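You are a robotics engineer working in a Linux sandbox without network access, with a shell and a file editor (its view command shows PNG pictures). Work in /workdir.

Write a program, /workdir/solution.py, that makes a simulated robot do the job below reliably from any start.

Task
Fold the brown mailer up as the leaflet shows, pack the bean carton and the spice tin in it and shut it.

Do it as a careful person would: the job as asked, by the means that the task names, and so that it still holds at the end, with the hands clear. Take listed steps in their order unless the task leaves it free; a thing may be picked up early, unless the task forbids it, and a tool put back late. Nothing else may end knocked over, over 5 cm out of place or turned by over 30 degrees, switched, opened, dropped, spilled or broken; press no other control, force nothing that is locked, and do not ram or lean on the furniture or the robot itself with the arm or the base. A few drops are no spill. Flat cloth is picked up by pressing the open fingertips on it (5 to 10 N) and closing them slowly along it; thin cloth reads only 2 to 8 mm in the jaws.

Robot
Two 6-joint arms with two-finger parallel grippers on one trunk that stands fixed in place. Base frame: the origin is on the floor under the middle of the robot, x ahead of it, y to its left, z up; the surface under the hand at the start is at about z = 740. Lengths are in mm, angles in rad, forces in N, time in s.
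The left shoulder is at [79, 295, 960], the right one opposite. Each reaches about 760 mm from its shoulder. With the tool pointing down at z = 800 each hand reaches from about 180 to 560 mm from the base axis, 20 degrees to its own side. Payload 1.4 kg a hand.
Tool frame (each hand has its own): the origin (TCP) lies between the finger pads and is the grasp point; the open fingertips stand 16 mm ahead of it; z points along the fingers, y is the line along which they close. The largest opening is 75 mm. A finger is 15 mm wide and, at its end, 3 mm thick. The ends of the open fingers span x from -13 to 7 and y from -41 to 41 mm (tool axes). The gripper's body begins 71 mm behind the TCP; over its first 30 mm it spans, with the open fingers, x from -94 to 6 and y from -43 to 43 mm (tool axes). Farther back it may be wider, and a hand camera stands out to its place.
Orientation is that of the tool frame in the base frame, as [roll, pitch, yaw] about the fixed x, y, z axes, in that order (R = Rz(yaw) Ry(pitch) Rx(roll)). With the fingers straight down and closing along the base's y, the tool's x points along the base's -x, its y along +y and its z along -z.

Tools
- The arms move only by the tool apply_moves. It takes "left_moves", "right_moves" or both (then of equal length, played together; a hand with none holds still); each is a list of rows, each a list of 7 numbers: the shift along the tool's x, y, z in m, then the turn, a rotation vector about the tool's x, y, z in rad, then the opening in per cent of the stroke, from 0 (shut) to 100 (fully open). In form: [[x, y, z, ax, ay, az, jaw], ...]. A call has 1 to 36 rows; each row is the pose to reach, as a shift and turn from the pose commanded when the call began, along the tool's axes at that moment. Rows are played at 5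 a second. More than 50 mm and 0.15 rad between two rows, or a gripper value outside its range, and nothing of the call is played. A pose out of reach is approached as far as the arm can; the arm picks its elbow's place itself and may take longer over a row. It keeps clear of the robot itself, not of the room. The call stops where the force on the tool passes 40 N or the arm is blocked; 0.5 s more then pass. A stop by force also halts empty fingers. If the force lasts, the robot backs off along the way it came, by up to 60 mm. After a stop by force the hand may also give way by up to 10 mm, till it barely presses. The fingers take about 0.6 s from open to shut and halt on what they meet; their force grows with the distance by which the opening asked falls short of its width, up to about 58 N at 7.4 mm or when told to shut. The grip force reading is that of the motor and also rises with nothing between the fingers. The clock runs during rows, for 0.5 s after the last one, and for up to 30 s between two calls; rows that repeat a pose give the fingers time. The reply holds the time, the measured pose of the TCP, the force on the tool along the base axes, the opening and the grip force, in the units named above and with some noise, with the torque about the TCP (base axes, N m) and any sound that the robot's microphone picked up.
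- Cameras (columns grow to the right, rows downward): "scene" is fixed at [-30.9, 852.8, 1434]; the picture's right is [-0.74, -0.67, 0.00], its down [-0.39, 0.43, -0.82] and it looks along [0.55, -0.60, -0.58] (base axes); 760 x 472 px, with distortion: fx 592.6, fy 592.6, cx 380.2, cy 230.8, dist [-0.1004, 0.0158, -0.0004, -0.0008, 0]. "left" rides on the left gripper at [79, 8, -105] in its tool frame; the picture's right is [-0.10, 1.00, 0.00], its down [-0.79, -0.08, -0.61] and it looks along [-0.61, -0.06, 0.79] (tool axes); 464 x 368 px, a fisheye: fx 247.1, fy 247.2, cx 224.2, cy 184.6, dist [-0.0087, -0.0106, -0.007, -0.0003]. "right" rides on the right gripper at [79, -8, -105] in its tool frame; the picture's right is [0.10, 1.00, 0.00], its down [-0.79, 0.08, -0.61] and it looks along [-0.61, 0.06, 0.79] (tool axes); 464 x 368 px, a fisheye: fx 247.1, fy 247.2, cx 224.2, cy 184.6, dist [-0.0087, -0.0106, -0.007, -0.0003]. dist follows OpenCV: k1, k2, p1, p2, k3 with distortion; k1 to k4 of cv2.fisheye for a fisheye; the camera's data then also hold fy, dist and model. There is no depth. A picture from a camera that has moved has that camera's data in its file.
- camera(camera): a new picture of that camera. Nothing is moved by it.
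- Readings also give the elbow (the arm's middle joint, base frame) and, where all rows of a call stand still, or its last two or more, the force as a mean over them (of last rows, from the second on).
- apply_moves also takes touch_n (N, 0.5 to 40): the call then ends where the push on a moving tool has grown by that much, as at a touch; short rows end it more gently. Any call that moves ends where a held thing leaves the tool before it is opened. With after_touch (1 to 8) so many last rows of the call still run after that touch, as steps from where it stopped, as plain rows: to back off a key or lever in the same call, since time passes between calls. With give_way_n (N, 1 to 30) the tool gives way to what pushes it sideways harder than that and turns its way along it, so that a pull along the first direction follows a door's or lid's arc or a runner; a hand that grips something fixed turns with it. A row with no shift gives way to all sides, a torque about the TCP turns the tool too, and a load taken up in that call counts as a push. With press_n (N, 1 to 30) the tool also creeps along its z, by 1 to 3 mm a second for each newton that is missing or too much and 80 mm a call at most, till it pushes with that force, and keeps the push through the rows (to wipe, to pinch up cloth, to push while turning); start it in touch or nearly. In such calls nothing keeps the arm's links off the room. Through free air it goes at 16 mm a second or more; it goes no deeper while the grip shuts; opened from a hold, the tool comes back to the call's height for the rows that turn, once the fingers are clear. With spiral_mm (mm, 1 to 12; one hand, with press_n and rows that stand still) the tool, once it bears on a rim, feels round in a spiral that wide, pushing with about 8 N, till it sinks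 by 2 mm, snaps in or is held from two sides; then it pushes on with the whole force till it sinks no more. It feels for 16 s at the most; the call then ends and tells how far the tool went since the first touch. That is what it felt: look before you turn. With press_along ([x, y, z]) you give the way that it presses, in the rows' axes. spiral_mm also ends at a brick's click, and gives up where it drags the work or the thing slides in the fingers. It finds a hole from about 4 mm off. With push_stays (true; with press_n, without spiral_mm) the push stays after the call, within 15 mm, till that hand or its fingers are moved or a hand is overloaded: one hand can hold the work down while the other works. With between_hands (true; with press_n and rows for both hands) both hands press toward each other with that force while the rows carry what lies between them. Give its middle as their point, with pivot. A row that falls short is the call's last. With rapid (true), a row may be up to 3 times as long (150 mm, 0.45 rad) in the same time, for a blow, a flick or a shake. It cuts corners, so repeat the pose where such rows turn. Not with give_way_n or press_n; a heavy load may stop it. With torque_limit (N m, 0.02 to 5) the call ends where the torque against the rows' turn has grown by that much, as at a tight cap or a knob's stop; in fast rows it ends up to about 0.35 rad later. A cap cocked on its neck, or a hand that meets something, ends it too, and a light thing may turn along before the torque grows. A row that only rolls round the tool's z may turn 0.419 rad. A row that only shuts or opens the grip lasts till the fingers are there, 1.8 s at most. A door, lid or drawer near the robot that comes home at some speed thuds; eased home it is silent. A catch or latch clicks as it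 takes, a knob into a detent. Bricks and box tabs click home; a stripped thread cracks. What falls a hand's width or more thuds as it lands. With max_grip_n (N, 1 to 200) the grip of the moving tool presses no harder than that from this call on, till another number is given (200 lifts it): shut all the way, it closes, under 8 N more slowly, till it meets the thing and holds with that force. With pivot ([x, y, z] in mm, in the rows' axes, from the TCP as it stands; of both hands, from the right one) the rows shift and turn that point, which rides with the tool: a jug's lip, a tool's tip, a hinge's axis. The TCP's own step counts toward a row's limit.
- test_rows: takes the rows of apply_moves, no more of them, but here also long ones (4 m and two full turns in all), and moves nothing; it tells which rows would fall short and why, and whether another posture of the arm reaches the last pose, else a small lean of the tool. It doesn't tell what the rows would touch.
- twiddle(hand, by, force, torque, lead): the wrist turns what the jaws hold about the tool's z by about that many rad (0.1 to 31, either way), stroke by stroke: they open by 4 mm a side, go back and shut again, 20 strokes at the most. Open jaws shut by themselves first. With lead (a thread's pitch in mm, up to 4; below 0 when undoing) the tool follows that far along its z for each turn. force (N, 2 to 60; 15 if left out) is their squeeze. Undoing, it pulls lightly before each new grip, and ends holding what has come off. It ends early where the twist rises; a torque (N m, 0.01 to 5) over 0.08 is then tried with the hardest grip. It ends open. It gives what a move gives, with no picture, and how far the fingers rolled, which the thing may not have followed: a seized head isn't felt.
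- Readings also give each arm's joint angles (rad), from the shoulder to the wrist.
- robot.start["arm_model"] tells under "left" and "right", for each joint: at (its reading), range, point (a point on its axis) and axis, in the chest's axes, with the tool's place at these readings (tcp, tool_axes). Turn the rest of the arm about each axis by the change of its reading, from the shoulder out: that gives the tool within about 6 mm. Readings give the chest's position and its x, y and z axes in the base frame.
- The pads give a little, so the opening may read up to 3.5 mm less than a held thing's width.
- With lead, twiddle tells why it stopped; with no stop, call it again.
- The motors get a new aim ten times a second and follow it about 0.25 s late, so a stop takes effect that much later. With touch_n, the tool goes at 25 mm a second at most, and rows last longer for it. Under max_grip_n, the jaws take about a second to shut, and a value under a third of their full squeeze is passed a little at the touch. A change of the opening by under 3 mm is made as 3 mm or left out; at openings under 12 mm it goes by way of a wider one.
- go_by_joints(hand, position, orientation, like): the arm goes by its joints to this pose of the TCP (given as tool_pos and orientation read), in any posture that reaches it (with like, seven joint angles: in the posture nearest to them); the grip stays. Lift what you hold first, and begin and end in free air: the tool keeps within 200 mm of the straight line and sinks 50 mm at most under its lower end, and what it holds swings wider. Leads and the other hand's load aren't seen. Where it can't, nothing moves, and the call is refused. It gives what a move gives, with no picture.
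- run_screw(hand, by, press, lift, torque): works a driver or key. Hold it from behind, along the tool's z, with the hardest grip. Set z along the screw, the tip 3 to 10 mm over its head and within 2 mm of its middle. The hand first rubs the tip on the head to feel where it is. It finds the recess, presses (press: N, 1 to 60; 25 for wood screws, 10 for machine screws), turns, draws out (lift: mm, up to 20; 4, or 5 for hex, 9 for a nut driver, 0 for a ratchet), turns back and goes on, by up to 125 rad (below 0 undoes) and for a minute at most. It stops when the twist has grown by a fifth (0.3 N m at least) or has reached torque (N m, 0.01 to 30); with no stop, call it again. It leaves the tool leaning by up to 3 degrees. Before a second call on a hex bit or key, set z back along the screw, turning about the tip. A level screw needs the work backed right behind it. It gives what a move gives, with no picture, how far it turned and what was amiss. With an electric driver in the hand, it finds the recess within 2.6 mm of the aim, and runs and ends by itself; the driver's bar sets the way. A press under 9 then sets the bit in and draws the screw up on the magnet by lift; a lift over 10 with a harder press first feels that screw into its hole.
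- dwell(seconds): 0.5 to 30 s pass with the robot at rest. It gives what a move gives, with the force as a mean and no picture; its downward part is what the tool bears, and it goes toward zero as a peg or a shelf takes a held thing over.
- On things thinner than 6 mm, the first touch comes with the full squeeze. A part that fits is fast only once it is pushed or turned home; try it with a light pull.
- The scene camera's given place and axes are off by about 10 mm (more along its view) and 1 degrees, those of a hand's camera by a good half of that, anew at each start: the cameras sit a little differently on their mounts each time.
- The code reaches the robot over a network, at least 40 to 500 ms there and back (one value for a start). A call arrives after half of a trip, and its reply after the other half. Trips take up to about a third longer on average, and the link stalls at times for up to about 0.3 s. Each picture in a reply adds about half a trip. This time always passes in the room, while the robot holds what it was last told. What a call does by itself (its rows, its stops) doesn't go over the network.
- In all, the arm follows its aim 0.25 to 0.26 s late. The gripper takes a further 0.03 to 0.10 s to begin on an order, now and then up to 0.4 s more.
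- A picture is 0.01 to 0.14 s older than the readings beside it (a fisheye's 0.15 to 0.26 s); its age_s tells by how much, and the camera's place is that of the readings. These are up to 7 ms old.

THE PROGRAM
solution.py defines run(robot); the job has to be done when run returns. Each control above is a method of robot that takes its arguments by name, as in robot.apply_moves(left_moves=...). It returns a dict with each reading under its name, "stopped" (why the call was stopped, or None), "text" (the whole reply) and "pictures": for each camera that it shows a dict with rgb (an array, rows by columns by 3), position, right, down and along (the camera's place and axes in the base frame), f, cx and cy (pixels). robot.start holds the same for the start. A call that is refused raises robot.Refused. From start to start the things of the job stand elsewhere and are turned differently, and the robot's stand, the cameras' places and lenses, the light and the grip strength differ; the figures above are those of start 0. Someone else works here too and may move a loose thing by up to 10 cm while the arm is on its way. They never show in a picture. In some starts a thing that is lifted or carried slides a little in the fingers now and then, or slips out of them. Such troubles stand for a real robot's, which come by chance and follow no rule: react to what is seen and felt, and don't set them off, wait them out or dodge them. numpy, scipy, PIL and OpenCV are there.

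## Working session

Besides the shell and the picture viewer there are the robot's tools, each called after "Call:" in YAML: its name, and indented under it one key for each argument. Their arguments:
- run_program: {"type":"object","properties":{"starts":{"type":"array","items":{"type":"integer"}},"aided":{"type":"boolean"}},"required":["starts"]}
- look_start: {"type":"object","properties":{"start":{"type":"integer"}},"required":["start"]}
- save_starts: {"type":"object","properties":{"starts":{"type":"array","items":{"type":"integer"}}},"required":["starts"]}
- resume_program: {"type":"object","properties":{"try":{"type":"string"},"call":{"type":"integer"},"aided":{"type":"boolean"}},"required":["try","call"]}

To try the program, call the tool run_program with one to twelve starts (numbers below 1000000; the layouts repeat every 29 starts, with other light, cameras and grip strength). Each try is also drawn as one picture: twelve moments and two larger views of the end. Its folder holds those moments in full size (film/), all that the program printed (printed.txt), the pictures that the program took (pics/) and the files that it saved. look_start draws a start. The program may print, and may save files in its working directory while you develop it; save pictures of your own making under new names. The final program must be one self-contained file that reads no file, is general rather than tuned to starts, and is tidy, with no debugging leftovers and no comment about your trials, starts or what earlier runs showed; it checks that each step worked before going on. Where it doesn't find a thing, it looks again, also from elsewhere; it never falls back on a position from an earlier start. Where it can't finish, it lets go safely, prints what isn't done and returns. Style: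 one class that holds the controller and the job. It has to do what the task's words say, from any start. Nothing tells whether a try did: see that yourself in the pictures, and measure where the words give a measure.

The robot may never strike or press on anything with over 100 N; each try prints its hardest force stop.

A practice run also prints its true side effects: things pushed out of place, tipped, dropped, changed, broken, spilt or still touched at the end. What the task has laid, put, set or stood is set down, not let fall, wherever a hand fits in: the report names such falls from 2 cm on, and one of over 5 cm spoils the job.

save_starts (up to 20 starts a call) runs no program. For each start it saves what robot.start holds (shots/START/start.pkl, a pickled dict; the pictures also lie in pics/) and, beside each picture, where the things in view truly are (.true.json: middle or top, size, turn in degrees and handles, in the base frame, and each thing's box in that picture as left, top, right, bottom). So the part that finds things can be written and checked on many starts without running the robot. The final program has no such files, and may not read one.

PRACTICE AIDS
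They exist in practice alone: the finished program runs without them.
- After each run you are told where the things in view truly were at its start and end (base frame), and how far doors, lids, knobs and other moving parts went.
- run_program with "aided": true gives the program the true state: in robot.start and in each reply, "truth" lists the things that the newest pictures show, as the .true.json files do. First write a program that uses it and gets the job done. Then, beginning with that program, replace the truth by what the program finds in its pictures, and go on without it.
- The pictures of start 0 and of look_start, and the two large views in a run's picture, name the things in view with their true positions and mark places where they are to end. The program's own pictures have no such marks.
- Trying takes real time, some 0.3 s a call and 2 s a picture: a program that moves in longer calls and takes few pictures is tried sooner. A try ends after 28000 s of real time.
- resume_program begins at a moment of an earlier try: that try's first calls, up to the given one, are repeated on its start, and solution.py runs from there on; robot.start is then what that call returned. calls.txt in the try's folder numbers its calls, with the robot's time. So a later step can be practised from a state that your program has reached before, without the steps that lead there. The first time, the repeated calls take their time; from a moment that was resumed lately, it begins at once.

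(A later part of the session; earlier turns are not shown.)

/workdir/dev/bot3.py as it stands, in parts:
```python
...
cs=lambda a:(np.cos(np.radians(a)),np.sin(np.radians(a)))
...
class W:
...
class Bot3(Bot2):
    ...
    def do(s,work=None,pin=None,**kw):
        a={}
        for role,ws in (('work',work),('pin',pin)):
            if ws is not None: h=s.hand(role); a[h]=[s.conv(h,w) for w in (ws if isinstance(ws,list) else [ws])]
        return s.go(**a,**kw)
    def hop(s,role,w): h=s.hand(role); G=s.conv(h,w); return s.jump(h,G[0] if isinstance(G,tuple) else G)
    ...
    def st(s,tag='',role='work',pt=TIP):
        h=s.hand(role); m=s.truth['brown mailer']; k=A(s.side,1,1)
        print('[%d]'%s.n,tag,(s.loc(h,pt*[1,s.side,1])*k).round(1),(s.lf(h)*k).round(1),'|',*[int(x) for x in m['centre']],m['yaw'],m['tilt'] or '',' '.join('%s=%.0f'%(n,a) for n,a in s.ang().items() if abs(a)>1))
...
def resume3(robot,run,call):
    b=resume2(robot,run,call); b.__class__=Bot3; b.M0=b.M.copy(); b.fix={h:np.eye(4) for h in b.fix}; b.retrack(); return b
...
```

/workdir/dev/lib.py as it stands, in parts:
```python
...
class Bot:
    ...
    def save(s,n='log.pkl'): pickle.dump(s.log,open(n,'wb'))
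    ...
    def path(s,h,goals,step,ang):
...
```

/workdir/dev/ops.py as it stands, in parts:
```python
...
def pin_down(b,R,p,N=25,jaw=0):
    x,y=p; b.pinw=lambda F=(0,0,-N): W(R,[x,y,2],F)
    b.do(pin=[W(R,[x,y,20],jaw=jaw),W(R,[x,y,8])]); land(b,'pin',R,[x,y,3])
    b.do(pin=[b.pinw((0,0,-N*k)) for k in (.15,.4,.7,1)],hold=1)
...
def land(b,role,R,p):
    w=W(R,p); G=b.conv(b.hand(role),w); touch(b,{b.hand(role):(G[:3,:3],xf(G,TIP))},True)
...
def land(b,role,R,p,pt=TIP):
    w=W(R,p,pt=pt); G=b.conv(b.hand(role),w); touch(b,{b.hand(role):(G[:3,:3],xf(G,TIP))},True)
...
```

```bash
cd /workdir; cat dev/ops.py
```

```text
from bot3 import *
def pin_down(b,R,p,N=25,jaw=0):
    x,y=p; b.pinw=lambda F=(0,0,-N): W(R,[x,y,2],F)
    b.do(pin=[W(R,[x,y,20],jaw=jaw),W(R,[x,y,8])]); land(b,'pin',R,[x,y,3])
    b.do(pin=[b.pinw((0,0,-N*k)) for k in (.15,.4,.7,1)],hold=1)
def pin_up(b,z=25):
    w=b.pinw((0,0,0)); b.do(pin=[b.pinw((0,0,-12)),b.pinw((0,0,-4)),w,W(w.R,w.p+[0,0,z])])
def edge_lift(b,R,hinge,out,r,N,Tq,upto,cancel=.7,show=True,tries=2,ds=4,feel=True):
    """hinge: point on the hinge line, out: unit vector from the hinge to the edge"""
    hinge,out=A(*hinge,0),A(*out,0); h=b.hand('work'); k3=A(b.side,1,1)
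    P=lambda d,z: hinge+out*d+Z*z
    for t_ in range(tries):
        b.do(work=[W(R,P(r+9,25),jaw=0),W(R,P(r+9,6))])
        if t_==0 and feel: land(b,'work',R,P(r+9,0))
        else: b.do(work=W(R,P(r+9,-1)),step=4,hold=1)
        ks=np.linspace(0,1,5)[1:]; pz=b.pinw().F[2]
        ws=[W(R,P(r+2,-1),-out*N*k-Z*3) for k in ks]; ps=[b.pinw(out*N*k*cancel+Z*pz) for k in ks]
        b.do(work=ws,pin=ps,hold=2)
        if show: b.st('load')
        ws=[];ps=[];a=0
        while a<upto:
            a=min(upto,a+np.degrees(ds/r)); c,s=cs(a); t=Tq*min(1,a/18); n=N
            ws.append(W(R,P(r*c+2,r*s+.5),-n*(out*c+Z*s)+t*(Z*c-out*s))); ps.append(b.pinw(out*n*c*cancel+Z*pz))
        b.do(work=ws,pin=ps)
        if show: b.st('lift')
        c,s=cs(upto); ok=(b.loc(h)*k3-P(r*c,r*s))@out>-10
        b.do(work=[W(R,P(r*c+10,r*s+6)),W(R,P(r+20,r*s+6))],pin=[b.pinw()],step=15,hold=1)
        if show: b.st('free')
        if ok: return True
def fw(a,X=75,R=aim(180,30),Tq=0):
    c,s=cs(a)
    p=A(X,-61.6-67.4*c-1.5*s-6.5,1.5+67.4*s-1.5*c-13) if a<=80 else A(X,-61.6-55*c-4.5*s,1.5+55*s-1.5*c)
    return W(R,p,Tq*A(0,s,c))
def world(b): 
    b.M=np.eye(4)
def park(b,name,h,to,yaw=None):
    t=b.truth[name]; c=A(*t['centre']); world(b); y=t['yaw']
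    az=(y-np.degrees(np.arctan2(c[1]-(300 if h=='left' else -300),c[0]-60))+90)%180-90+np.degrees(np.arctan2(c[1]-(300 if h=='left' else -300),c[0]-60))
    R=aim(az,15)
    b.jump(h,at(R,[c[0],c[1],800]))
    b.go(**{h:[(at(R,[c[0],c[1],790]),100),at(R,[c[0],c[1],743])]},hold=2)
    b.go(**{h:(None,0)},max_grip_n=12,hold=3); print(b.last[h+'_finger_gap'])
    R2=aim(az if yaw is None else yaw,15)
    b.go(**{h:[at(R,[c[0],c[1],790]),at(R2,[*to,790]),at(R2,[*to,750])]},hold=1)
    b.go(**{h:at(R2,[*to,742])},step=4,hold=1)
    b.go(**{h:(None,100)},hold=2,max_grip_n=200); b.go(**{h:[at(R2,[*to,810]),(None,0)]})
def drag(b,goal,r=120,N=12,mu=.4,its=6):
    """goal: x,y,yaw of the blank"""
    Rs={'left':aim(-60,22),'right':aim(60,22)}; SG={'left':1,'right':-1}
    for it in range(its):
        b.retrack(); M=b.M.copy(); world(b); c=M[:2,3]; yaw=np.degrees(np.arctan2(M[1,0],M[0,0]))
        dy=(goal[2]-yaw+180)%360-180; d=A(*goal[:2])-c; print('drag',c,yaw)
        if abs(dy)<3 and np.linalg.norm(d)<8: break
        dy=np.clip(dy,-50,50)
        p=lambda h,k,z: A(*(c+d*k),z)+Rz(dy*(k-.5))@A(0,SG[h]*r,0)
        def P(h,k,z,n=0,t=0): return b.push(h,at(Rs[h],p(h,k,z)),N*(-Z*n+t*mu*unit(p(h,k+.01,z)-p(h,k,z))))
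        both=lambda L,**kw: b.go(**{h:[P(h,*l) for l in L] for h in SG},**kw)
        for h in SG:
            if np.linalg.norm(b.loc(h)-p(h,0,790))>150: b.jump(h,P(h,0,790))
        both([(0,765),(0,749)]); touch(b,{h:(Rs[h],p(h,0,743)) for h in SG},True)
        n=int(max(np.linalg.norm(d),abs(dy)*r/57)/14)+1
        both([(0,743,k) for k in (0,.5,1,1)],hold=1)
        both([(k,743,1,1) for k in np.linspace(0,1,n+1)],hold=1)
        for h in SG: print('  end',b.loc(h)-p(h,1,743),b.force(h))
        both([(1,743,k) for k in (1,.5,0)]+[(1,765)])
    b.retrack()

def touch(b,G,show=False):
    """G: hand -> (R, point on the surface); lands and corrects the hand's height"""
    d={h:4. for h in G}
    for it in range(5):
        b.go(**{h:at(G[h][0],G[h][1]-Z*d[h]) for h in G},step=3,hold=1)
        gap={h:b.loc(h)[2]-(G[h][1][2]-d[h]) for h in G}
        on={h:gap[h]>2.5 and b.force(h)[2]>4.5 for h in G}
        if all(on.values()): break
        for h in G: d[h]+=3*(not on[h])
    for h in G:
        e=G[h][1][2]-.1*gap[h]-b.loc(h)[2]; b.fix[h]=T(None,Z*e)@b.fix[h]
        if show: print('   touch',h,d[h],round(gap[h],1),round(e,1),round(b.fix[h][2,3],1),b.force(h))

def land(b,role,R,p):
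    w=W(R,p); G=b.conv(b.hand(role),w); touch(b,{b.hand(role):(G[:3,:3],xf(G,TIP))},True)
def rod(a,r,x,e=30,tilt=60,az=168,lead=0,T=0):
    c,s=cs(a); R=aim(az,tilt,90)
    return W(R,[x,61.7+r*c+1.5*s-lead*s,1.5+r*s-1.5*c+lead*c],A(0,-s,c)*T,pt=(6.5,2.8+.2*e,16-e))

def rot(hinge,axis,a):
    R=rv(unit(axis)*np.radians(a)); h=A(*hinge); return T(R,h-R@h)
def flift(b,R,c0,n0,hinge,axis,N,Tq,angs,cancel=.7,off=7,pz=25,follow=0,show=True,via=None,lag=0):
    """friction lift of the edge point c0 (x,y), pushing along n0"""
    c0=A(*c0,0); n0=unit(A(*n0,0))
    via=[c0-10*n0] if via is None else [A(*v,0) for v in via]
    b.do(work=[W(R,via[0]+Z*25,jaw=0),W(R,via[0]+Z*8)]); land(b,'work',R,via[0])
    b.do(work=[W(R,v+Z*.5) for v in via]+[W(R,c0+off*n0)],step=5,hold=1); show and b.st('slid')
    ks=(.25,.5,.75,1)
    b.do(work=[W(R,c0+off*n0,(n0*N-Z*2)*k) for k in ks],pin=[b.pinw(-n0*N*k*cancel-Z*pz) for k in ks],hold=1); show and b.st('load')
    for grp in angs:
        ws=[];ps=[]
        for a in grp:
            M=rot(hinge,axis,a); F=M[:3,:3]@(n0*N+Z*Tq*min(1,a/18))
            ws.append(W(rot(hinge,axis,max(0,a-lag)*follow)[:3,:3]@R,xf(M,c0+Z*.5)+n0*off,F)); ps.append(b.pinw(-F*[cancel,cancel,0]-Z*pz))
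        b.do(work=ws,pin=ps); b.st('%.0f'%a)
def fsweep(a,X,R,Tq=5.6,N=9):
    c,s=cs(a); k=np.clip((a-85)/25,0,1)
    p1=A(X,-61.6-67.4*c-1.5*s-6.2,max(.5,1.5+67.4*s-1.5*c-13)); p2=A(X,-61.6-55*c-1.5*s-3*s,1.5+55*s-1.5*c)
    n=N*np.interp(a,[40,80],[1,0]); F=Tq*np.interp(a,[10,28],[0,1])*A(0,s,c)+n*A(0,c,-s)
    return W(R,p1*(1-k)+p2*k,F)
def touch(b,G,show=False):
    d={h:-1. for h in G}
    b.go(**{h:at(G[h][0],G[h][1]+Z*5) for h in G},step=3,hold=1); f0={h:b.force(h)[2] for h in G}; g0={h:b.loc(h)[2]-G[h][1][2]-5 for h in G}
    for it in range(9):
        b.go(**{h:at(G[h][0],G[h][1]-Z*d[h]) for h in G},step=3,hold=1)
        gap={h:b.loc(h)[2]-(G[h][1][2]-d[h]) for h in G}; f={h:b.force(h)[2] for h in G}
        on={h:(gap[h]>2.5 and f[h]>4.5) or f[h]>9 for h in G}
        if all(on.values()): break
        for h in G: d[h]+=2*(not on[h])
    for h in G:
        e=G[h][1][2]-.07*f[h]-b.loc(h)[2]; b.fix[h]=T(None,Z*e)@b.fix[h]
        if show: print('   touch',h,d[h],'gap %.1f/%.1f f %.1f/%.1f fix %.1f'%(g0[h],gap[h],f0[h],f[h],b.fix[h][2,3]))
def land(b,role,R,p,pt=TIP):
    w=W(R,p,pt=pt); G=b.conv(b.hand(role),w); touch(b,{b.hand(role):(G[:3,:3],xf(G,TIP))},True)
def plift(b,R,c0,n0,hinge,axis,N,Tq,angs,cancel=.6,off=5,pz=25,follow=1,lag=0,g=75,gap=10):
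    """friction lift with the pad of the outer finger"""
    c0=A(*c0,0); n0=unit(A(*n0,0)); pt=A(5,-np.sign(R[:,1]@n0)*g/2,16); Wp=lambda R,p,F=None,**k: W(R,p,F,pt=pt,**k)
    v=c0-gap*n0
    b.do(work=[Wp(R,v+Z*25,jaw=g/.75),Wp(R,v+Z*8)]); land(b,'work',R,v,pt)
    b.do(work=[Wp(R,v+Z*1),Wp(R,c0+off*n0+Z*.5)],step=5,hold=1); b.st('slid',pt=pt)
    ks=(.25,.5,.75,1)
    b.do(work=[Wp(R,c0+off*n0,(n0*N-Z*2)*k) for k in ks],pin=[b.pinw(-n0*N*k*cancel-Z*pz) for k in ks],hold=1); b.st('load',pt=pt)
    for grp in angs:
        ws=[];ps=[]
        for a in grp:
            M=rot(hinge,axis,a); F=M[:3,:3]@(n0*N+Z*Tq*min(1,a/14))
            ws.append(Wp(rot(hinge,axis,max(0,a-lag)*follow)[:3,:3]@R,xf(M,c0+Z*.5)+n0*off,F)); ps.append(b.pinw(-F*[cancel,cancel,0]-Z*pz))
        b.do(work=ws,pin=ps); b.st('%.0f'%a,pt=pt)
    return pt
def flift(b,R,c0,n0,hinge,axis,N,Tq,angs,cancel=.55,off=5,pz=25,lag=7,gap=10,dn=4):
    c0=A(*c0,0); n0=unit(A(*n0,0)); v=c0-gap*n0
    b.do(work=[W(R,v+Z*25,jaw=0),W(R,v+Z*8)]); land(b,'work',R,v)
    b.do(work=[W(R,v+Z*1.5),W(R,c0+off*n0+Z*1)],step=5,hold=1)
    ks=(0,0,.33,.67,1)
    b.do(work=[W(R,c0+off*n0-Z,n0*N*k-Z*dn) for k in ks],pin=[b.pinw(-n0*N*k*cancel-Z*pz) for k in ks],hold=1); b.st('load')
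    for grp in angs:
        ws=[];ps=[]
        for a in grp:
            M=rot(hinge,axis,a); F=M[:3,:3]@(n0*N+Z*Tq*min(1,a/16))
            ws.append(W(rot(hinge,axis,max(0,a-lag))[:3,:3]@R,xf(M,c0+Z*.5)+n0*off,F)); ps.append(b.pinw(-F*[cancel,cancel,0]-Z*pz))
        b.do(work=ws,pin=ps); b.st('%.0f'%a)
def flift(b,R,c0,n0,hinge,axis,N,Tq,top,da=2,cancel=.65,off=3,pz=25,follow=0,gap=10,dn=3,tries=4,a0=0):
    c0=A(*c0,0); n0=unit(A(*n0,0)); v=c0-gap*n0; h=b.hand('work')
    for t in range(tries):
        b.do(work=[W(R,v+Z*25,jaw=0),W(R,v+Z*8)])
        if t==0: land(b,'work',R,v)
        b.do(work=[W(R,v+Z*1.5),W(R,c0+off*n0+Z*1)],step=5,hold=1)
        ks=(0,0,.33,.67,1)
        b.do(work=[W(R,c0+off*n0-Z,n0*N*k-Z*dn) for k in ks],pin=[b.pinw(-n0*N*k*cancel-Z*pz) for k in ks],hold=1); b.st('load')
        ws=[];ps=[]
        for a in np.arange(0,top+.1,da):
            M=rot(hinge,axis,a); F=M[:3,:3]@(n0*N+Z*Tq*min(1,a/18))
            ws.append(W(rot(hinge,axis,a*follow)[:3,:3]@R,xf(M,c0+Z*.5)+n0*off,F)); ps.append(b.pinw(-F*[cancel,cancel,0]-Z*pz))
        b.do(work=ws,pin=ps); b.st('lift')
        p=xf(M,c0); ok=(b.loc(h)*[b.side,1,1]-p)@n0<20
        b.do(work=[W(ws[-1].R,p-8*n0+Z*5),W(R,v+Z*(p[2]+5))],pin=b.pinw(),step=20); b.st('free')
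        if ok: return True
        b.retrack()
def PL(lean,t=10): return Rx(-lean)@aim(180,t)
def bsweep(a,X=0,r=222):
    c,s=cs(a); d=np.interp(a,[0,30,55],[-20,-14,-3]); lean=np.interp(a,[70,150],[57,30])
    return W(PL(lean,np.interp(a,[40,100],[28,12])),[X,61.7+r*c-d*s,max(1,1.5+r*s+d*c)])
def bsweep(a,X=0,k=1):
    c,s=cs(a); d=np.interp(a,[0,30,55],[-20,-14,-3]); lean=np.interp(a,[70,150],[57,20]); r=np.interp(a,[60,105],[222,54])
    T_=370/r*np.interp(a,[5,25],[0,1])*k; n=T_*np.interp(a,[60,70,110,125,150],[0,.6,.6,.7,.3])
    return W(PL(lean,np.interp(a,[40,100],[28,12])),[X,61.7+r*c-d*s,max(1,1.5+r*s+d*c)],T_*A(0,-s,c)-n*A(0,c,s))
```

```bash
cd /workdir; cat dev/box.py dev/coll.py dev/vis.py dev/cal.py dev/mont.py; cat solution.py; cat runs/061_start12/printed.txt | tail -40
```

```text
from coll import *
def mirror(P): return [(-x,y) for x,y in P[::-1]]
def both(P): return P+mirror(P)
# name: parent, point on hinge, axis, outline
PAN={'base':(None,None,None,both([(103.3,-61.6),(103.3,61.6)])),
 'front':('base',(0,-61.6),(-1,0),both([(10,-129),(100,-129),(100,-61.6)])),
 'back':('base',(0,61.7),(1,0),both([(100,61.7),(100,129.6)])),
 'lid':('back',(0,129.6),(1,0),both([(92,129.6),(92,249.3)])),
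 'tuck':('lid',(0,249.3),(1,0),both([(86,249.3),(86,292),(81,304),(69,310.5)]))}
SIDE={'fear':('front',100,[(100,-128),(131,-125),(155.5,-112),(155.5,-67),(100,-66)]),
 'bear':('back',100,[(100,66),(155.5,67),(155.5,112),(131,125),(100,128)]),
 'wing':('lid',92,[(92,133),(110,140.5),(122,150),(133,162),(143,175),(149,185),(149,222),(92,243)]),
 'outer':('base',103.3,[(103.3,-62),(171.3,-62),(171.3,62),(103.3,62)]),
 'top':('outer',171.3,[(171.3,-58.5),(178,-58.5),(178,58.5),(171.3,58.5)]),
 'inner':('top',178,[(178,-58.5),(242,-55.7),(242,-45),(245,-42),(245,-23),(242,-20),(242,20),(245,23),(245,42),(242,45),(242,55.7),(178,58.5)])}
for n,(p,x,P) in SIDE.items():
    for s,sg in (('R',1),('L',-1)): PAN[n+s]=(p+s if p in SIDE else p,(sg*x,0),(0,-sg),P if sg>0 else mirror(P))
def panels(ang):
    F={}
    for n,(p,h,a,P) in PAN.items():
        if p is None: F[n]=T(None,[0,0,1.5]); continue
        R=rv(A(*a,0)*np.radians(ang.get(n,0))); h=A(*h,0); F[n]=F[p]@T(R,h-R@h)
    return F
def pdist(P,poly):
    poly=np.array(poly,float); a=poly; b=np.roll(poly,-1,0); d=b-a; v=P[:,None,:2]-a
    t=np.clip((v*d).sum(-1)/(d*d).sum(-1),0,1); e=np.linalg.norm(v-t[...,None]*d,axis=-1).min(1)
    cr=((a[:,1]>P[:,None,1])!=(b[:,1]>P[:,None,1]))&(P[:,None,0]<a[:,0]+d[:,0]*(P[:,None,1]-a[:,1])/np.where(d[:,1]==0,1e-9,d[:,1]))
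    return np.hypot(np.where(cr.sum(1)%2==1,0,e),P[:,2])-1.5
def handpts(jaw):
    g=jaw*.375; out={}; zs=np.arange(16,-57,-3.)
    xi=np.interp(-zs,[-16,-12,0,20,40,55],[3,-3.5,-15,-29,-46,-94]); th=np.interp(-zs,[-16,-11,0,10,20,40,56],[2.8,3.8,5.8,7.3,11,19.3,25])
    P=[(x,s*(g+t),z) for z,x0,t0 in zip(zs,xi,th) for x in np.linspace(x0,6.5,int((6.5-x0)/4)+2) for s in (1,-1) for t in (0,t0)]
    P=np.array(P); out['tip']=(P[P[:,2]>4],0); out['fing']=(P[P[:,2]<=4],0)
    out['body']=(np.array([(x,y,z) for x in np.linspace(-94,6,15) for y in np.linspace(-43,43,13) for z in np.linspace(-71,-101,5) if x in(-94,6) or abs(y)==43 or z in(-71,-101)]),0)
    out['cam']=(np.array([(x,0,-120) for x in range(0,91,6)]),17); out['mot']=(np.array([(-44,0,z) for z in range(-110,-180,-10)]),30)
    return out
def check(h,G,jaw,ang,M,lim=12,q0=None):
    q,e=K[h].ik(M@G,q0)
    if e>.2: return 'UNREACH %.0f q%s'%(e,np.degrees(q).round(0))
    parts={k:(xf(G,P),r) for k,(P,r) in handpts(jaw).items()}; C=centres(h,q)
    parts['wrist']=(xf(inv(M),C[6:13]),SP[6:13,4]-3); o=[]
    for n,F in panels(ang).items():
        for k,(P,r) in parts.items():
            d=(pdist(xf(inv(F),P),PAN[n][3])-r).min()
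            if d<(lim if k not in('tip','fing') else 5) : o.append('%s-%s %.0f'%(k,n,d))
    for k in ('body','cam','wrist'):
        P,r=parts[k]
        if (P[:,2]-r).min()<lim: o.append('%s-table %.0f'%(k,(P[:,2]-r).min()))
        W=xf(M,P); d=(np.hypot(np.maximum(W[:,0]-135,0),np.maximum(np.maximum(885-W[:,2],W[:,2]-925),0))-r).min()
        if d<25: o.append('%s-shelf %.0f'%(k,d))
    m=np.degrees(np.minimum(q-K[h].rng[:,0],K[h].rng[:,1]-q))
    if m.min()<10: o.append('J%d lim %.0f'%(m.argmin()+1,m.min()))
    return ' | '.join(o)
from scipy.spatial import cKDTree
_gap=gap
def gap(L,R,M=np.eye(4),jl=0,jr=0):
    g=_gap(L,R,M)
    if g<-500: return g
    a,b=handpts(jl),handpts(jr)
    for P,r in a.values():
        t=cKDTree(xf(L,P))
        for Q,r2 in b.values(): g=min(g,t.query(xf(R,Q))[0].min()-r-r2-5)
    return round(g)
from lib import *
SP=np.load('/workdir/dev/spheres.npy'); FI=SP[:,0].astype(int)
_am=pickle.load(open('/workdir/shots/12/start.pkl','rb'))['arm_model']; K={h:Kin(_am[h]) for h in ('left','right')}
def frames(h,q):
    M,pt,ax=K[h].fk(q,links=True); sg=1 if h=='left' else -1
    F=[]
    for a,b_,y in ((1,2,ax[1]),(2,3,ax[2]),(3,4,ax[3])):
        x=unit(pt[b_]-pt[a]); y=unit(y-x*(x@y)); F.append(T(np.c_[x,y,np.cross(x,y)],pt[a]))
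    z=M[:3,2]; x=unit(ax[4]-z*(z@ax[4])); F.append(T(np.c_[x,np.cross(z,x),z],pt[5]))
    F.append(M@np.diag([1,sg,1,1.])); return np.array(F)
def centres(h,q):
    F=frames(h,q)[FI]; return np.einsum('sij,sj->si',F[:,:3,:3],SP[:,1:4])+F[:,:3,3]
def gapq(ql,qr):
    a,b=centres('left',ql),centres('right',qr)
    return (np.linalg.norm(a[:,None]-b[None],axis=-1)-SP[:,4,None]-SP[None,:,4]).min()
def gap(L,R,M=np.eye(4)):
    ql,e1=K['left'].ik(M@L); qr,e2=K['right'].ik(M@R)
    if e1>.2: return -1000
    if e2>.2: return -2000
    return round(gapq(ql,qr))
from lib import *
from scipy.ndimage import map_coordinates
def brown(pic):
    im=cv2.GaussianBlur(pic['rgb'].astype('f4'),(0,0),.7)+4
    return np.log(im[...,0]/im[...,2]),im.mean(-1)
HALF=[(10,-129),(100,-129),None,(101,-128),(131,-125),(155.5,-112),(155.5,-67),None,(159,-62),(170,-62),None,(174,-58.5),(242,-55.7),(242,-46),None,(245,-41),(245,-24),None,(242,-18),(242,18),None,(245,24),(245,41),None,(242,46),(242,55.7),(174,58.5),None,(170,62),(159,62),None,(155.5,67),(155.5,112),(131,125),(112,127),None,(110,140.5),(122,150),(133,162),(143,175),(149,185),(149,222),(96,241.5),None,(86,254),(86,292),(81,304),(69,310.5),(0,310.5)]
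def samples(half,ds=4):
    P=[];N=[]
    for a,b in zip(half,half[1:]):
        if a is None or b is None: continue
        a,b=A(*a),A(*b);l=np.linalg.norm(b-a);n=max(1,int(l/ds));d=(b-a)/l
        for i in range(n): P.append(a+(b-a)*(i+.5)/n);N.append([d[1],-d[0]])
    P,N=np.array(P),np.array(N)
    P=np.r_[P,P*[-1,1]];N=np.r_[N,N*[-1,1]]
    return np.c_[P,0*P[:,0]+2.],np.c_[N,0*P[:,0]]
def fit_flat(pic,C,half=None,wins=(24,12,6,3,3),show=None):
    """C: box->camera"""
    P,N=samples(half or HALF); S,V=brown(pic); H,Wd=S.shape
    for w in wins:
        uv=project(pic,xf(C,P)); n=project(pic,xf(C,P+N*.5))-uv
        tg=project(pic,xf(C,P+np.cross(N,[0,0,.5])))-uv; tg/=np.linalg.norm(tg,axis=1)[:,None]
        m=np.c_[tg[:,1],-tg[:,0]]; m*=np.sign((m*n).sum(1))[:,None]
        t=np.arange(-w-3,w+3.1,.5); Q=uv[:,None]+m[:,None]*t[None,:,None]
        s=map_coordinates(S,[Q[...,1],Q[...,0]],order=1,cval=np.nan);v=map_coordinates(V,[Q[...,1],Q[...,0]],order=1,cval=np.nan)
        g=s[:,:-12]+s[:,2:-10]+s[:,4:-8]-s[:,8:-4]-s[:,10:-2]-s[:,12:]; g/=3
        g[~(v[:,12:]>v[:,:-12]*.9)]=0; g=np.nan_to_num(g)
        k=np.argmax(g*(1-.3*np.abs(t[6:-6])/w),1); i=np.arange(len(P)); kk=np.clip(k,1,g.shape[1]-2)
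        a,b_,c=g[i,kk-1],g[i,kk],g[i,kk+1]; off=t[6:-6][kk]+.5*np.clip(.5*(a-c)/np.minimum(a-2*b_+c,-1e-6),-1,1)
        ok=(b_>.15)&(k==kk); tgt=uv+m*off[:,None]
        for it in range(4):
            f=lambda x:((project(pic,xf(T(rv(x[3:]),x[:3])@C,P[ok]))-tgt[ok])*m[ok]).sum(1)
            r=f(np.zeros(6)); Jm=np.stack([(f(np.eye(6)[j]*1e-4)-r)/1e-4 for j in range(6)],1)
            wt=1/(1+(r/max(.7,w/4))**2)
            x=-np.linalg.solve(Jm.T@(Jm*wt[:,None])+np.diag([1e-2]*3+[3e2]*3),Jm.T@(wt*r)); C=T(rv(x[3:]),x[:3])@C
    return C,int((np.abs(r)<1).sum()),float(np.median(np.abs(r)))
def rect(pic,C,s=3,x0=-260,x1=260,y0=-145,y1=325,z=2.):
    X,Y=np.meshgrid(np.arange(x0,x1,1/s),np.arange(y1,y0,-1/s)); Pc=xf(C,np.stack([X,Y,0*X+z],-1))
    uv=project(pic,Pc).astype('f4'); return cv2.remap(pic['rgb'][...,::-1].copy(),uv[...,0],uv[...,1],cv2.INTER_CUBIC)
from vis import *
from scipy.optimize import least_squares
def twist(x): return T(rv(x[3:6]),x[:3])
def untwist(M): return np.r_[M[:3,3],logr(M[:3,:3])]
ZI=A(12,5,0,-10,-20,-30,-40); XI=A(-3.5,-11,-15.4,-22.2,-28.8,-35.5,-42.6)
ZO=A(14.5,11,5,0,-10,-20,-30,-40,-50,-56); TO=A(2.95,3.8,4.8,5.8,7.3,10.9,15.15,19.3,23.4,24.85)
def finger_model(g=37.5):
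    zi=np.arange(10,-40,-2.); zo=np.arange(14,-56,-2.); P=[];Tg=[];N=[]
    for s in (1,-1):
        fi=lambda z:np.c_[np.interp(-z,-ZI,XI),0*z+s*g,z]; fo=lambda z:np.c_[0*z+6.5,s*(g+np.interp(-z,-ZO,TO)),z]
        P+=[fi(zi),fo(zo),[[5,s*(g+1),16.35]]*3]; Tg+=[fi(zi-.5)-fi(zi),fo(zo-.5)-fo(zo),[[0,.5,0]]*3]; N+=[np.tile([0,-s,0],(len(zi),1)),np.tile([0,s,0],(len(zo),1)),[[0,0,1]]*3]
    return np.concatenate(P),np.concatenate(Tg),np.concatenate(N).astype(float)
def fsearch(pic,V,C,mod,w):
    P,Tg,N=mod; uv=project(pic,xf(C,P)); tg=project(pic,xf(C,P+Tg))-uv; tg/=np.linalg.norm(tg,axis=1)[:,None]
    m=np.c_[tg[:,1],-tg[:,0]]; m*=np.sign((m*(project(pic,xf(C,P+N))-uv)).sum(1))[:,None]
    t=np.arange(-w-1.5,w+1.6,.5); Q=uv[:,None]+m[:,None]*t[None,:,None]
    v=map_coordinates(V,[Q[...,1],Q[...,0]],order=1,mode='nearest'); g=v[:,6:]+v[:,5:-1]+v[:,4:-2]-v[:,2:-4]-v[:,1:-5]-v[:,:-6]
    k=np.argmax(g,1);i=np.arange(len(P));kk=np.clip(k,1,g.shape[1]-2);a,b,c=g[i,kk-1],g[i,kk],g[i,kk+1]
    off=t[3:-3][kk]+.5*np.clip(.5*(a-c)/np.minimum(a-2*b+c,-1e-6),-1,1)
    return uv+m*off[:,None],m,(k==kk)&(b>25)
def fit_mount(pics,nominal):
    """nominal: camera in tool. returns x with true = twist(x)@nominal"""
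    V=np.median([cv2.GaussianBlur(p['rgb'].astype('f4').mean(-1),(0,0),.6) for p in pics],0); pic=pics[0]; mod=finger_model(); x=np.zeros(6)
    for w in (28,14,7,3,3):
        tgt,m,ok=fsearch(pic,V,inv(twist(x)@nominal),mod,w)
        f=lambda x:np.r_[((project(pic,xf(inv(twist(x)@nominal),mod[0]))-tgt)*m).sum(1)*ok,x/[6,6,6,.012,.012,.012]*1.5]
        r=least_squares(f,x,loss='cauchy',f_scale=max(.7,w/4),x_scale=[1,1,1,.01,.01,.01]); x=r.x
    return x,r.jac.T@r.jac,(np.abs(r.fun[:-6])[ok]<.7).sum()
def flat_info(pic,C):
    P,N=samples(HALF); uv=project(pic,xf(C,P)); H,W=pic['rgb'].shape[:2]; S,V=brown(pic)
    ui=project(pic,xf(C,P-4*N)); uo=project(pic,xf(C,P+4*N)); g=lambda I,u: map_coordinates(I,[u[:,1],u[:,0]],order=1,cval=np.nan)
    ok=(g(S,ui)-g(S,uo)>.2)&(g(V,uo)>g(V,ui)*.9); tg=project(pic,xf(C,P+np.cross(N,[0,0,.5])))-uv; tg/=np.linalg.norm(tg,axis=1)[:,None]; m=np.c_[tg[:,1],-tg[:,0]]
    Jm=np.stack([((project(pic,xf(twist(np.eye(6)[j]*1e-4)@C,P))-uv)*m).sum(1)[ok]/1e-4 for j in range(6)],1)
    cov=inv(Jm.T@Jm/1.5**2+np.diag([1e-4]*3+[1.]*3))+np.diag([.4**2]*3+[.0015**2]*3)
    return np.linalg.cholesky(inv(cov)).T
SQ=np.radians([.7,.7,.9,1.5,2,2.5])
class Cal:
    def __init__(s,kin,nominal): s.kin=kin; s.nominal=nominal; s.dq=np.zeros(6); s.mx=np.zeros(6)
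    def true(s,Tr,q,dq=None): return s.kin.fk(q+(s.dq if dq is None else dq))@inv(s.kin.fk(q))@Tr
    def cam(s,pic,q,dq=None,mx=None): return s.true(camT(pic)@inv(s.nominal),q,dq)@twist(s.mx if mx is None else mx)@s.nominal
def bundle(cals,obs,mounts,M0):
    hs=list(cals)
    def res(p):
        M=M0@T(rv([0,0,p[2]]),[p[0],p[1],0]); out=[]
        for i,h in enumerate(hs):
            dq,mx=p[3+12*i:9+12*i],p[9+12*i:15+12*i]
            out+=[dq/SQ,mounts[h][1]@(mx-mounts[h][0])]
            for pic,q,C,Lw in obs[h]: out.append(Lw@untwist(inv(cals[h].cam(pic,q,dq,mx))@M@inv(C)))
        return np.concatenate(out)
    p0=np.concatenate([np.zeros(3)]+[np.r_[np.zeros(6),mounts[h][0]] for h in hs])
    r=least_squares(res,p0,loss='soft_l1',f_scale=1.5,x_scale=[1,1,.01]+([.01]*6+[1]*3+[.01]*3)*len(hs)); p=r.x
    for i,h in enumerate(hs): cals[h].dq,cals[h].mx=p[3+12*i:9+12*i],p[9+12*i:15+12*i]
    return M0@T(rv([0,0,p[2]]),[p[0],p[1],0]),r
def mount_obs(pics,nominal):
    x,I,n=fit_mount(pics,nominal); cov=inv(I)*.6**2+np.diag([.3**2]*3+[.002**2]*3)
    return x,np.linalg.cholesky(inv(cov)).T,n
import sys,cv2,glob,numpy as np
# mont.py run pattern scale cols [from] [to]
run,pat,sc,cols=sys.argv[1],sys.argv[2],float(sys.argv[3]),int(sys.argv[4])
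d=glob.glob('/workdir/runs/%s*'%run)[0]
fs=sorted(f for p in pat.split(',') for f in glob.glob(d+'/'+p))
a=int(sys.argv[5]) if len(sys.argv)>5 else 0; z=int(sys.argv[6]) if len(sys.argv)>6 else None
fs=fs[a:z]; ims=[]
for f in fs:
    i=cv2.imread(f); i=cv2.resize(i,None,fx=sc,fy=sc,interpolation=cv2.INTER_CUBIC if sc>1 else cv2.INTER_AREA)
    if ('left' in f or 'right' in f) and '/pics/' in f: i=i[::-1,::-1].copy()
    cv2.putText(i,f.split('/')[-1][:-4],(5,18),0,.6,(0,0,255),2); ims.append(i)
H=max(i.shape[0] for i in ims);W=max(i.shape[1] for i in ims)
ims=[cv2.copyMakeBorder(i,0,H-i.shape[0],0,W-i.shape[1],0) for i in ims]
while len(ims)%cols: ims.append(ims[0]*0)
cv2.imwrite('/workdir/tmp/m.png',np.vstack([np.hstack(ims[i:i+cols]) for i in range(0,len(ims),cols)]))
import sys; sys.path.insert(0,'/workdir/dev')
from ops import *
def run(robot):
    b=resume3(robot,'060',98); b.fix['right'][2,3]=2.6; b.fix['left'][2,3]=1.0
    Rp=PL(-52); X=0; b.pinw=lambda F=(0,0,-20): W(Rp,[0,-22,2],F)
    pin_up(b,10); Rp=PL(-55); pin_down(b,Rp,(0,-36),N=22)
    for grp in (np.arange(6,61,4),np.arange(63,106,3),np.arange(110,127,4),(130,134,134),(138,141,141)):
        ws=[bsweep(a) for a in grp]
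        b.do(work=ws,pin=[b.pinw(-w.F*[.6,.6,0]-Z*22) for w in ws],step=45); b.st('%d'%grp[-1])
    def back(a,k):
        c,s=cs(a); return W(PL(np.interp(a,[70,150],[57,20]),12),[X,61.7+54*c+3*s,1.5+54*s-3*c],A(0,-s,c)*5*k)
    for a,k in ((120,.6),(105,.4),(90,.2),(75,0),(60,0)):
        b.do(work=[back(a+7,k),back(a,k)],pin=b.pinw((0,0,-18))); b.st('back %d'%a)
    b.do(work=[W(PL(50),[X,150,70])]); b.st('free')
    pin_up(b,20); b.do(pin=[W(Rp,[0,-120,40])]); b.dwell(10); b.st('later')
    b.pic('scene'); b.save()
   touch left 7.0 gap -1.5/6.4 f 1.5/4.7 fix 1.3
[108] 58 [ -1.3 181.8 187.4] [-1.6  3.4 -2.1] | 377 -36 742 -169.0  back=43 lid=19 tuck=4
[109] 105 [ 5.8 47.8 54.3] [0.3 3.3 0.8] | 377 -36 741 -169.0  back=100 lid=8 tuck=1
[110] 126 [ 4.3 38.8 38.7] [-1.3  3.8  1.5] | 377 -36 741 -169.0  back=115 lid=8 tuck=1
[111] 134 [ 4.6 34.1 36. ] [3.2 3.  3.1] | 377 -36 741 -169.0  back=122 lid=8 tuck=1
[112] 141 [ 4.6 28.1 31.9] [2.8 3.4 3.3] | 377 -36 741 -169.0  back=132 lid=8 tuck=1
[113] back 120 [ 2.2 40.  45.6] [-3.   0.9 -1. ] | 377 -36 741 -169.0  back=111 lid=8 tuck=1
[114] back 105 [ 0.4 51.2 53.1] [0.6 1.3 1.4] | 377 -36 741 -169.0  back=97 lid=8 tuck=1
[115] back 90 [ 0.8 66.6 53. ] [1.2 0.8 0.9] | 377 -36 741 -169.0  back=81 lid=8 tuck=1
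[116] back 75 [-1.4 81.2 49.8] [ 2.6 -0.5  0.3] | 377 -36 741 -169.0  back=67 lid=7 tuck=1
[117] back 60 [-2.1 91.5 46.3] [ 1.5 -0.6  2. ] | 377 -36 741 -169.0  back=64 lid=7 tuck=1
[118] free [ -3.5 146.3  69.3] [ 0.2 -0.6 -2.1] | 377 -36 741 -169.0  back=64 lid=7 tuck=1
[121] later [ -0.3 147.1  70.2] [-0.7  0.2 -1.4] | 377 -36 741 -169.0  back=64 lid=7 tuck=1
```

View /workdir/start0/pics/000_scene.png

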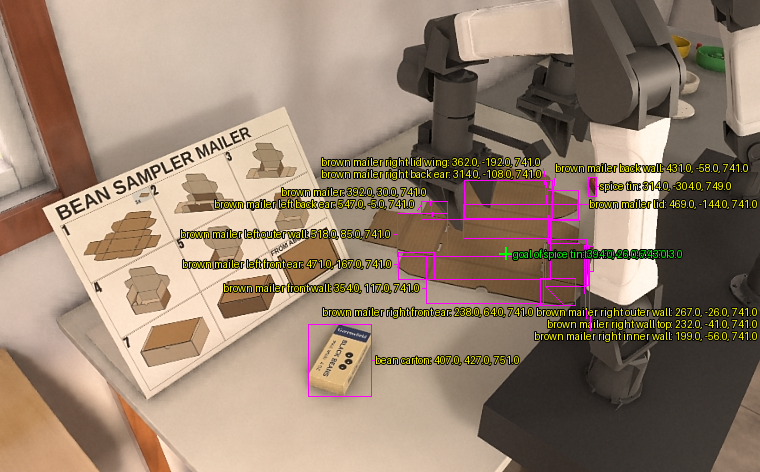

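```bash
cd /workdir; cat runs/056_start12/solution.py; tail -12 runs/056_start12/printed.txt; tail -5 runs/056_start12/calls.txt | cut -c1-200; cat runs/014_start12/solution.py; cat runs/014_start12/printed.txt | tail -20
```

```text
import sys; sys.path.insert(0,'/workdir/dev')
from ops import *
def run(robot):
    b=resume3(robot,'013',38)
    R=aim(180,28); Rp=Rx(-5)@aim(0,35,-90); X=32
    b.hop('pin',W(Rp,[5,8,60])); b.hop('work',W(R,[X,-139,60]))
    pin_down(b,Rp,(5,8),N=26)
    flift(b,aim(180,20),(X,-129),(0,1),(0,-61.6,0),(-1,0,0),15,5.5,30,pz=26)
    a0=b.ang()['front']
    if a0<5: return
    R=aim(180,33)
    w=fsweep(a0,X,R); b.do(work=[W(R,w.p+[0,-10,1]),W(R,w.p+[0,2,0])],step=8,hold=1); b.st('in')
    for grp in (np.r_[a0,a0,np.arange(a0+6,50,6)],np.arange(52,91,7),np.arange(96,121,6),(127,134,140),(145,150,150),(155,155),(160,160)):
        ws=[fsweep(a,X,R) for a in grp]
        b.do(work=ws,pin=[b.pinw(-w.F*[.6,.6,0]-Z*np.interp(a,[60,120],[26,15])) for w,a in zip(ws,grp)]); b.st('%d'%grp[-1])
    ws=[fsweep(a,X,R,0) for a in (150,135,120,100)]; b.do(work=ws+[W(R,[X,-85,70]),W(R,[X+40,-85,110])],pin=b.pinw((0,0,-15))); b.st('free')
    pin_up(b,90); b.st('free'); b.pic('scene')
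    b.save()
[62] lift [  34.6 -117.4   31.8] [ -0.4 -14.5   0.1] | 380 -16 741 -93.0  front=28
[63] free [  30.9 -137.1   37.5] [-0.5  1.2 -1.4] | 380 -16 741 -93.0  front=8
[64] in [  37.3 -139.8   -0.3] [ 4.3 -4.2  8.4] | 380 -16 741 -93.0  front=8
[65] 44 [  36.2 -115.5   31.9] [-1.2 -9.5 -1. ] | 380 -16 741 -93.0  front=36
[66] 87 [ 34.2 -68.3  57.4] [ 2.9 -5.5  4. ] | 380 -16 741 -93.0  front=86
[67] 120 [ 33.9 -33.5  50.2] [ 1.4 -4.7  2.9] | 380 -16 741 -93.0  front=120
[68] 140 [ 33.5 -20.4  38.9] [ 2.2 -5.6  7.1] | 380 -16 741 -93.0  fearR=-3 fearL=-3 front=137
[69] 150 [ 32.4 -16.9  32.4] [ 3.4 -4.2 13. ] | 380 -16 741 -93.0  fearR=-18 fearL=-18 front=144
[70] 155 [ 28.5 -14.8  29.4] [ 2.4 -6.1 14.1] | 380 -16 741 -93.0  fearR=-27 fearL=-27 front=147
[71] 160 [ 28.5 -13.5  26.7] [ 3.2 -2.9 15.5] | 380 -16 741 -93.0  fearR=-38 fearL=-38 front=150
[72] free [ 69.4 -78.3 108.9] [-1.   1.2 -0.4] | 380 -16 741 -93.0  fearR=-19 fearL=-19 front=84
[73] free [ 72.6 -82.9 107.9] [-0.1  1.4 -0.6] | 380 -17 742 -93.0  fearR=-19 fearL=-19 front=84
70 110.3 s apply_moves
71 111.6 s apply_moves
72 114.0 s apply_moves
73 116.3 s apply_moves
74 116.7 s camera
import sys; sys.path.insert(0,'/workdir/dev')
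from bot2 import *
def run(robot):
    b=resume2(robot,'013',38); b.fix['right']=np.eye(4)
    R,pt,jaw=la(90,0),A(5,3,16),0
    b.jump('right',at(R,[246,0,40],pt))
    b.go(right=(at(R,[246,0,8],pt),jaw),hold=3); b.look('right',pt,True)
    b.go(right=at(R,[246,0,-1.5],pt),step=4,hold=2)
    b.go(right=at(R,[232,0,-1.5],pt),step=4,hold=2)
    b.go(right=[at(R,[232-z*z/200,0,z],pt) for z in np.arange(0,21,1.5)]); b.angles()
    for x,z in [(226,32),(218,44),(208,54),(195,62),(180,68),(165,70),(150,66),(140,55),(135,45)]:
        b.go(right=at(R,[x,0,z],pt),step=4); print(x,z,b.loc('right',pt),b.lf('right'),end=''); b.angles()
    b.pic('scene')
    for x in (120,105,95):
        b.go(right=at(R,[x,0,45],pt),step=8,hold=2); print(x,b.loc('right',pt),b.lf('right'),end=''); b.angles()
        b.pic('scene')
        b.go(right=at(R,[200,0,30],pt),step=20,hold=2); b.angles()
    b.dwell(5); b.angles(); b.dwell(20); b.angles()
    b.pic('scene');b.pic('left')
    b.save()
    [376.0, -12.0, 741.0] -94.0 0 {'riw': 2.9, 'rwt': 3.1, 'row': 3.9}
226 32 [236.39  -0.61  30.5 ] [ 2.19  0.16 -1.2 ]    [376.0, -12.0, 741.0] -94.0 0 {'riw': 5.8, 'rwt': 6.2, 'row': 6.6}
218 44 [231.28  -0.39  41.63] [ 5.36  0.8  -0.7 ]    [376.0, -12.0, 741.0] -94.0 0 {'riw': 10.4, 'rwt': 10.9, 'row': 7.1}
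208 54 [223.77  -0.41  51.74] [ 4.7   1.45 -0.2 ]    [376.0, -12.0, 741.0] -94.0 0 {'riw': 14.9, 'rwt': 19.9, 'row': 5.4}
195 62 [207.76  -0.66  61.17] [ 3.69  0.28 -0.9 ]    [376.0, -12.0, 741.0] -94.0 0 {'riw': 14.9, 'rwt': 43.2}
180 68 [190.08  -0.85  69.22] [ 3.99 -2.41  2.5 ]    [376.0, -12.0, 741.0] -94.0 0 {'riw': 14.9, 'rwt': 58.8}
165 70 [173.55  -1.26  72.41] [ 2.19 -1.14  6.8 ]    [376.0, -12.0, 741.0] -94.0 0 {'riw': 14.4, 'rwt': 72.9}
150 66 [150.49  -1.29  70.29] [ 0.5  -1.27  5.9 ]    [376.0, -12.0, 741.0] -94.0 0 {'riw': 12.8, 'rwt': 93.4}
140 55 [143.98  -3.14  56.16] [ 2.17 -2.14  0.8 ]    [376.0, -12.0, 741.0] -94.0 0 {'riw': 9.6, 'rwt': 106.2}
135 45 [138.32  -3.64  46.97] [ 2.82 -2.9   1.4 ]    [376.0, -12.0, 741.0] -94.0 0 {'riw': 9.1, 'rwt': 116.1}
120 [123.78  -2.16  45.36] [ 3.31 -2.7   0.95]    [376.0, -12.0, 741.0] -94.0 0 {'riw': 8.8, 'rwt': 126.8, 'row': 5.1}
    [376.0, -12.0, 741.0] -94.0 0 {'riw': 1.9, 'rwt': 74.0}
105 [109.74   0.52  46.04] [ 2.8  -2.33  1.09]    [376.0, -12.0, 741.0] -94.0 0 {'riw': 7.5, 'rwt': 134.9, 'row': 5.9}
    [376.0, -12.0, 741.0] -94.0 0 {'riw': 1.4, 'rwt': 75.5}
95 [95.04  1.96 45.34] [ 1.88 -2.42  0.83]    [376.0, -12.0, 741.0] -94.0 0 {'riw': 0.6, 'rwt': 76.4, 'row': 0.8}
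    [376.0, -12.0, 741.0] -94.0 0 {'riw': -2.7, 'rwt': 40.3}
    [376.0, -12.0, 741.0] -94.0 0 {'riw': -2.7, 'rwt': 40.3}
    [376.0, -13.0, 741.0] -94.0 0 {'riw': -2.7, 'rwt': 40.5}
```

```bash
cd /workdir; cat >> dev/ops.py <<'E'

def ear(a,sg=-1,r=44,z=34,y0=64,R=None):
    """finger pushing the ear of the front (sg=-1) or back wall at angle a"""
    c,s=cs(a); return W(R,[100+r*c+5*s,sg*(y0-r*s+6*c),z])
R90=aim(90,25)
def F2(x,z,psi=0,g=0,y=-8,F=None):
    """inner finger's tip at x,z"""
    return W(Ry(psi)@R90,[x,y,z],F,jaw=g/.75,pt=(5,g/2,16))
E
cat > solution.py <<'E'
import sys; sys.path.insert(0,'/workdir/dev')
from ops import *
def run(robot):
    b=resume3(robot,'056',73)
    Rp=aim(0,35); b.hop('pin',W(Rp,[-45,-8,90])); pin_down(b,Rp,(-45,-8),N=20)
    R=aim(180,40)
    b.do(work=[W(R,[146,-105,100]),W(R,[146,-105,34])]); b.st('at')
    for grp in ((-20,0,20,40,60,80,100),(115,130,130),(145,145)):
        b.do(work=[ear(a,R=R) for a in grp],step=15); b.st('ear %d'%grp[-1])
    b.do(work=[ear(110,R=R),W(R,[130,-10,40]),W(R,[160,-10,60])]); b.st('free')
    b.hop('work',F2(256,50)); b.do(work=[F2(256,25),F2(256,8)]); land(b,'work',R90,A(256,-8,0))
    b.save(); b.st('landed')
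    b.do(work=[F2(256,1),F2(243,.5)],step=5,hold=1); b.do(work=[F2(243,0,F=(-3,0,-1))],hold=1); b.st('load')
    arc=lambda a:F2(103.3+(141.7-2)*cs(a)[0]+3,141.7*cs(a)[1]+.5-np.interp(a,[20,55],[0,8]),np.interp(a,[5,30],[0,18]),F=A(-3,0,0)+1.6*min(1,a/10)*A(-cs(a)[1],0,cs(a)[0]))
    for grp in (np.arange(1,16,1.5),np.arange(18,36,3),np.arange(40,56,5)):
        b.do(work=[arc(a) for a in grp]); b.st('arc %d'%grp[-1])
    b.do(work=[F2(150,113,18,F=(-2,0,0))],step=12); b.st('push')
    b.do(work=[F2(108,113,18,F=(-2,0,0))],step=12); b.st('push')
    b.pic('scene')
    for grp in ((10,25,40),(55,70,85)):
        b.do(work=[F2(103-45*cs(a)[1]+4*cs(a)[0],69.5+45*cs(a)[0]+3*cs(a)[1],np.interp(a,[0,60],[18,0]),F=5*A(-cs(a)[0],0,-cs(a)[1])) for a in grp]); b.st('ridge %d'%grp[-1])
    b.do(work=[F2(59,76,0,60,F=(0,0,-5))],hold=2); b.st('open')
    b.pic('scene'); b.pic('right')
    for x,z,g in ((61,55,48),(65,35,41),(70,20,36)):
        b.do(work=[F2(x,z,0,g,F=(0,0,-4))],step=8,hold=1); b.st('down %d'%z)
    for g in (24,14,0):
        b.do(work=[W(R90,[105-max(g,10)/2,-8,20],jaw=g/.75)],hold=3); b.st('shut %d'%g); print(b.last['right_finger_gap'],b.last['right_grip_force'])
    b.do(work=[W(R90,[100,-8,20],jaw=50)],hold=2); b.do(work=[W(R90,[100,-8,110])]); b.st('free')
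    b.pic('scene'); b.pic('right')
    b.save()
E
```

```text
(no output)
```

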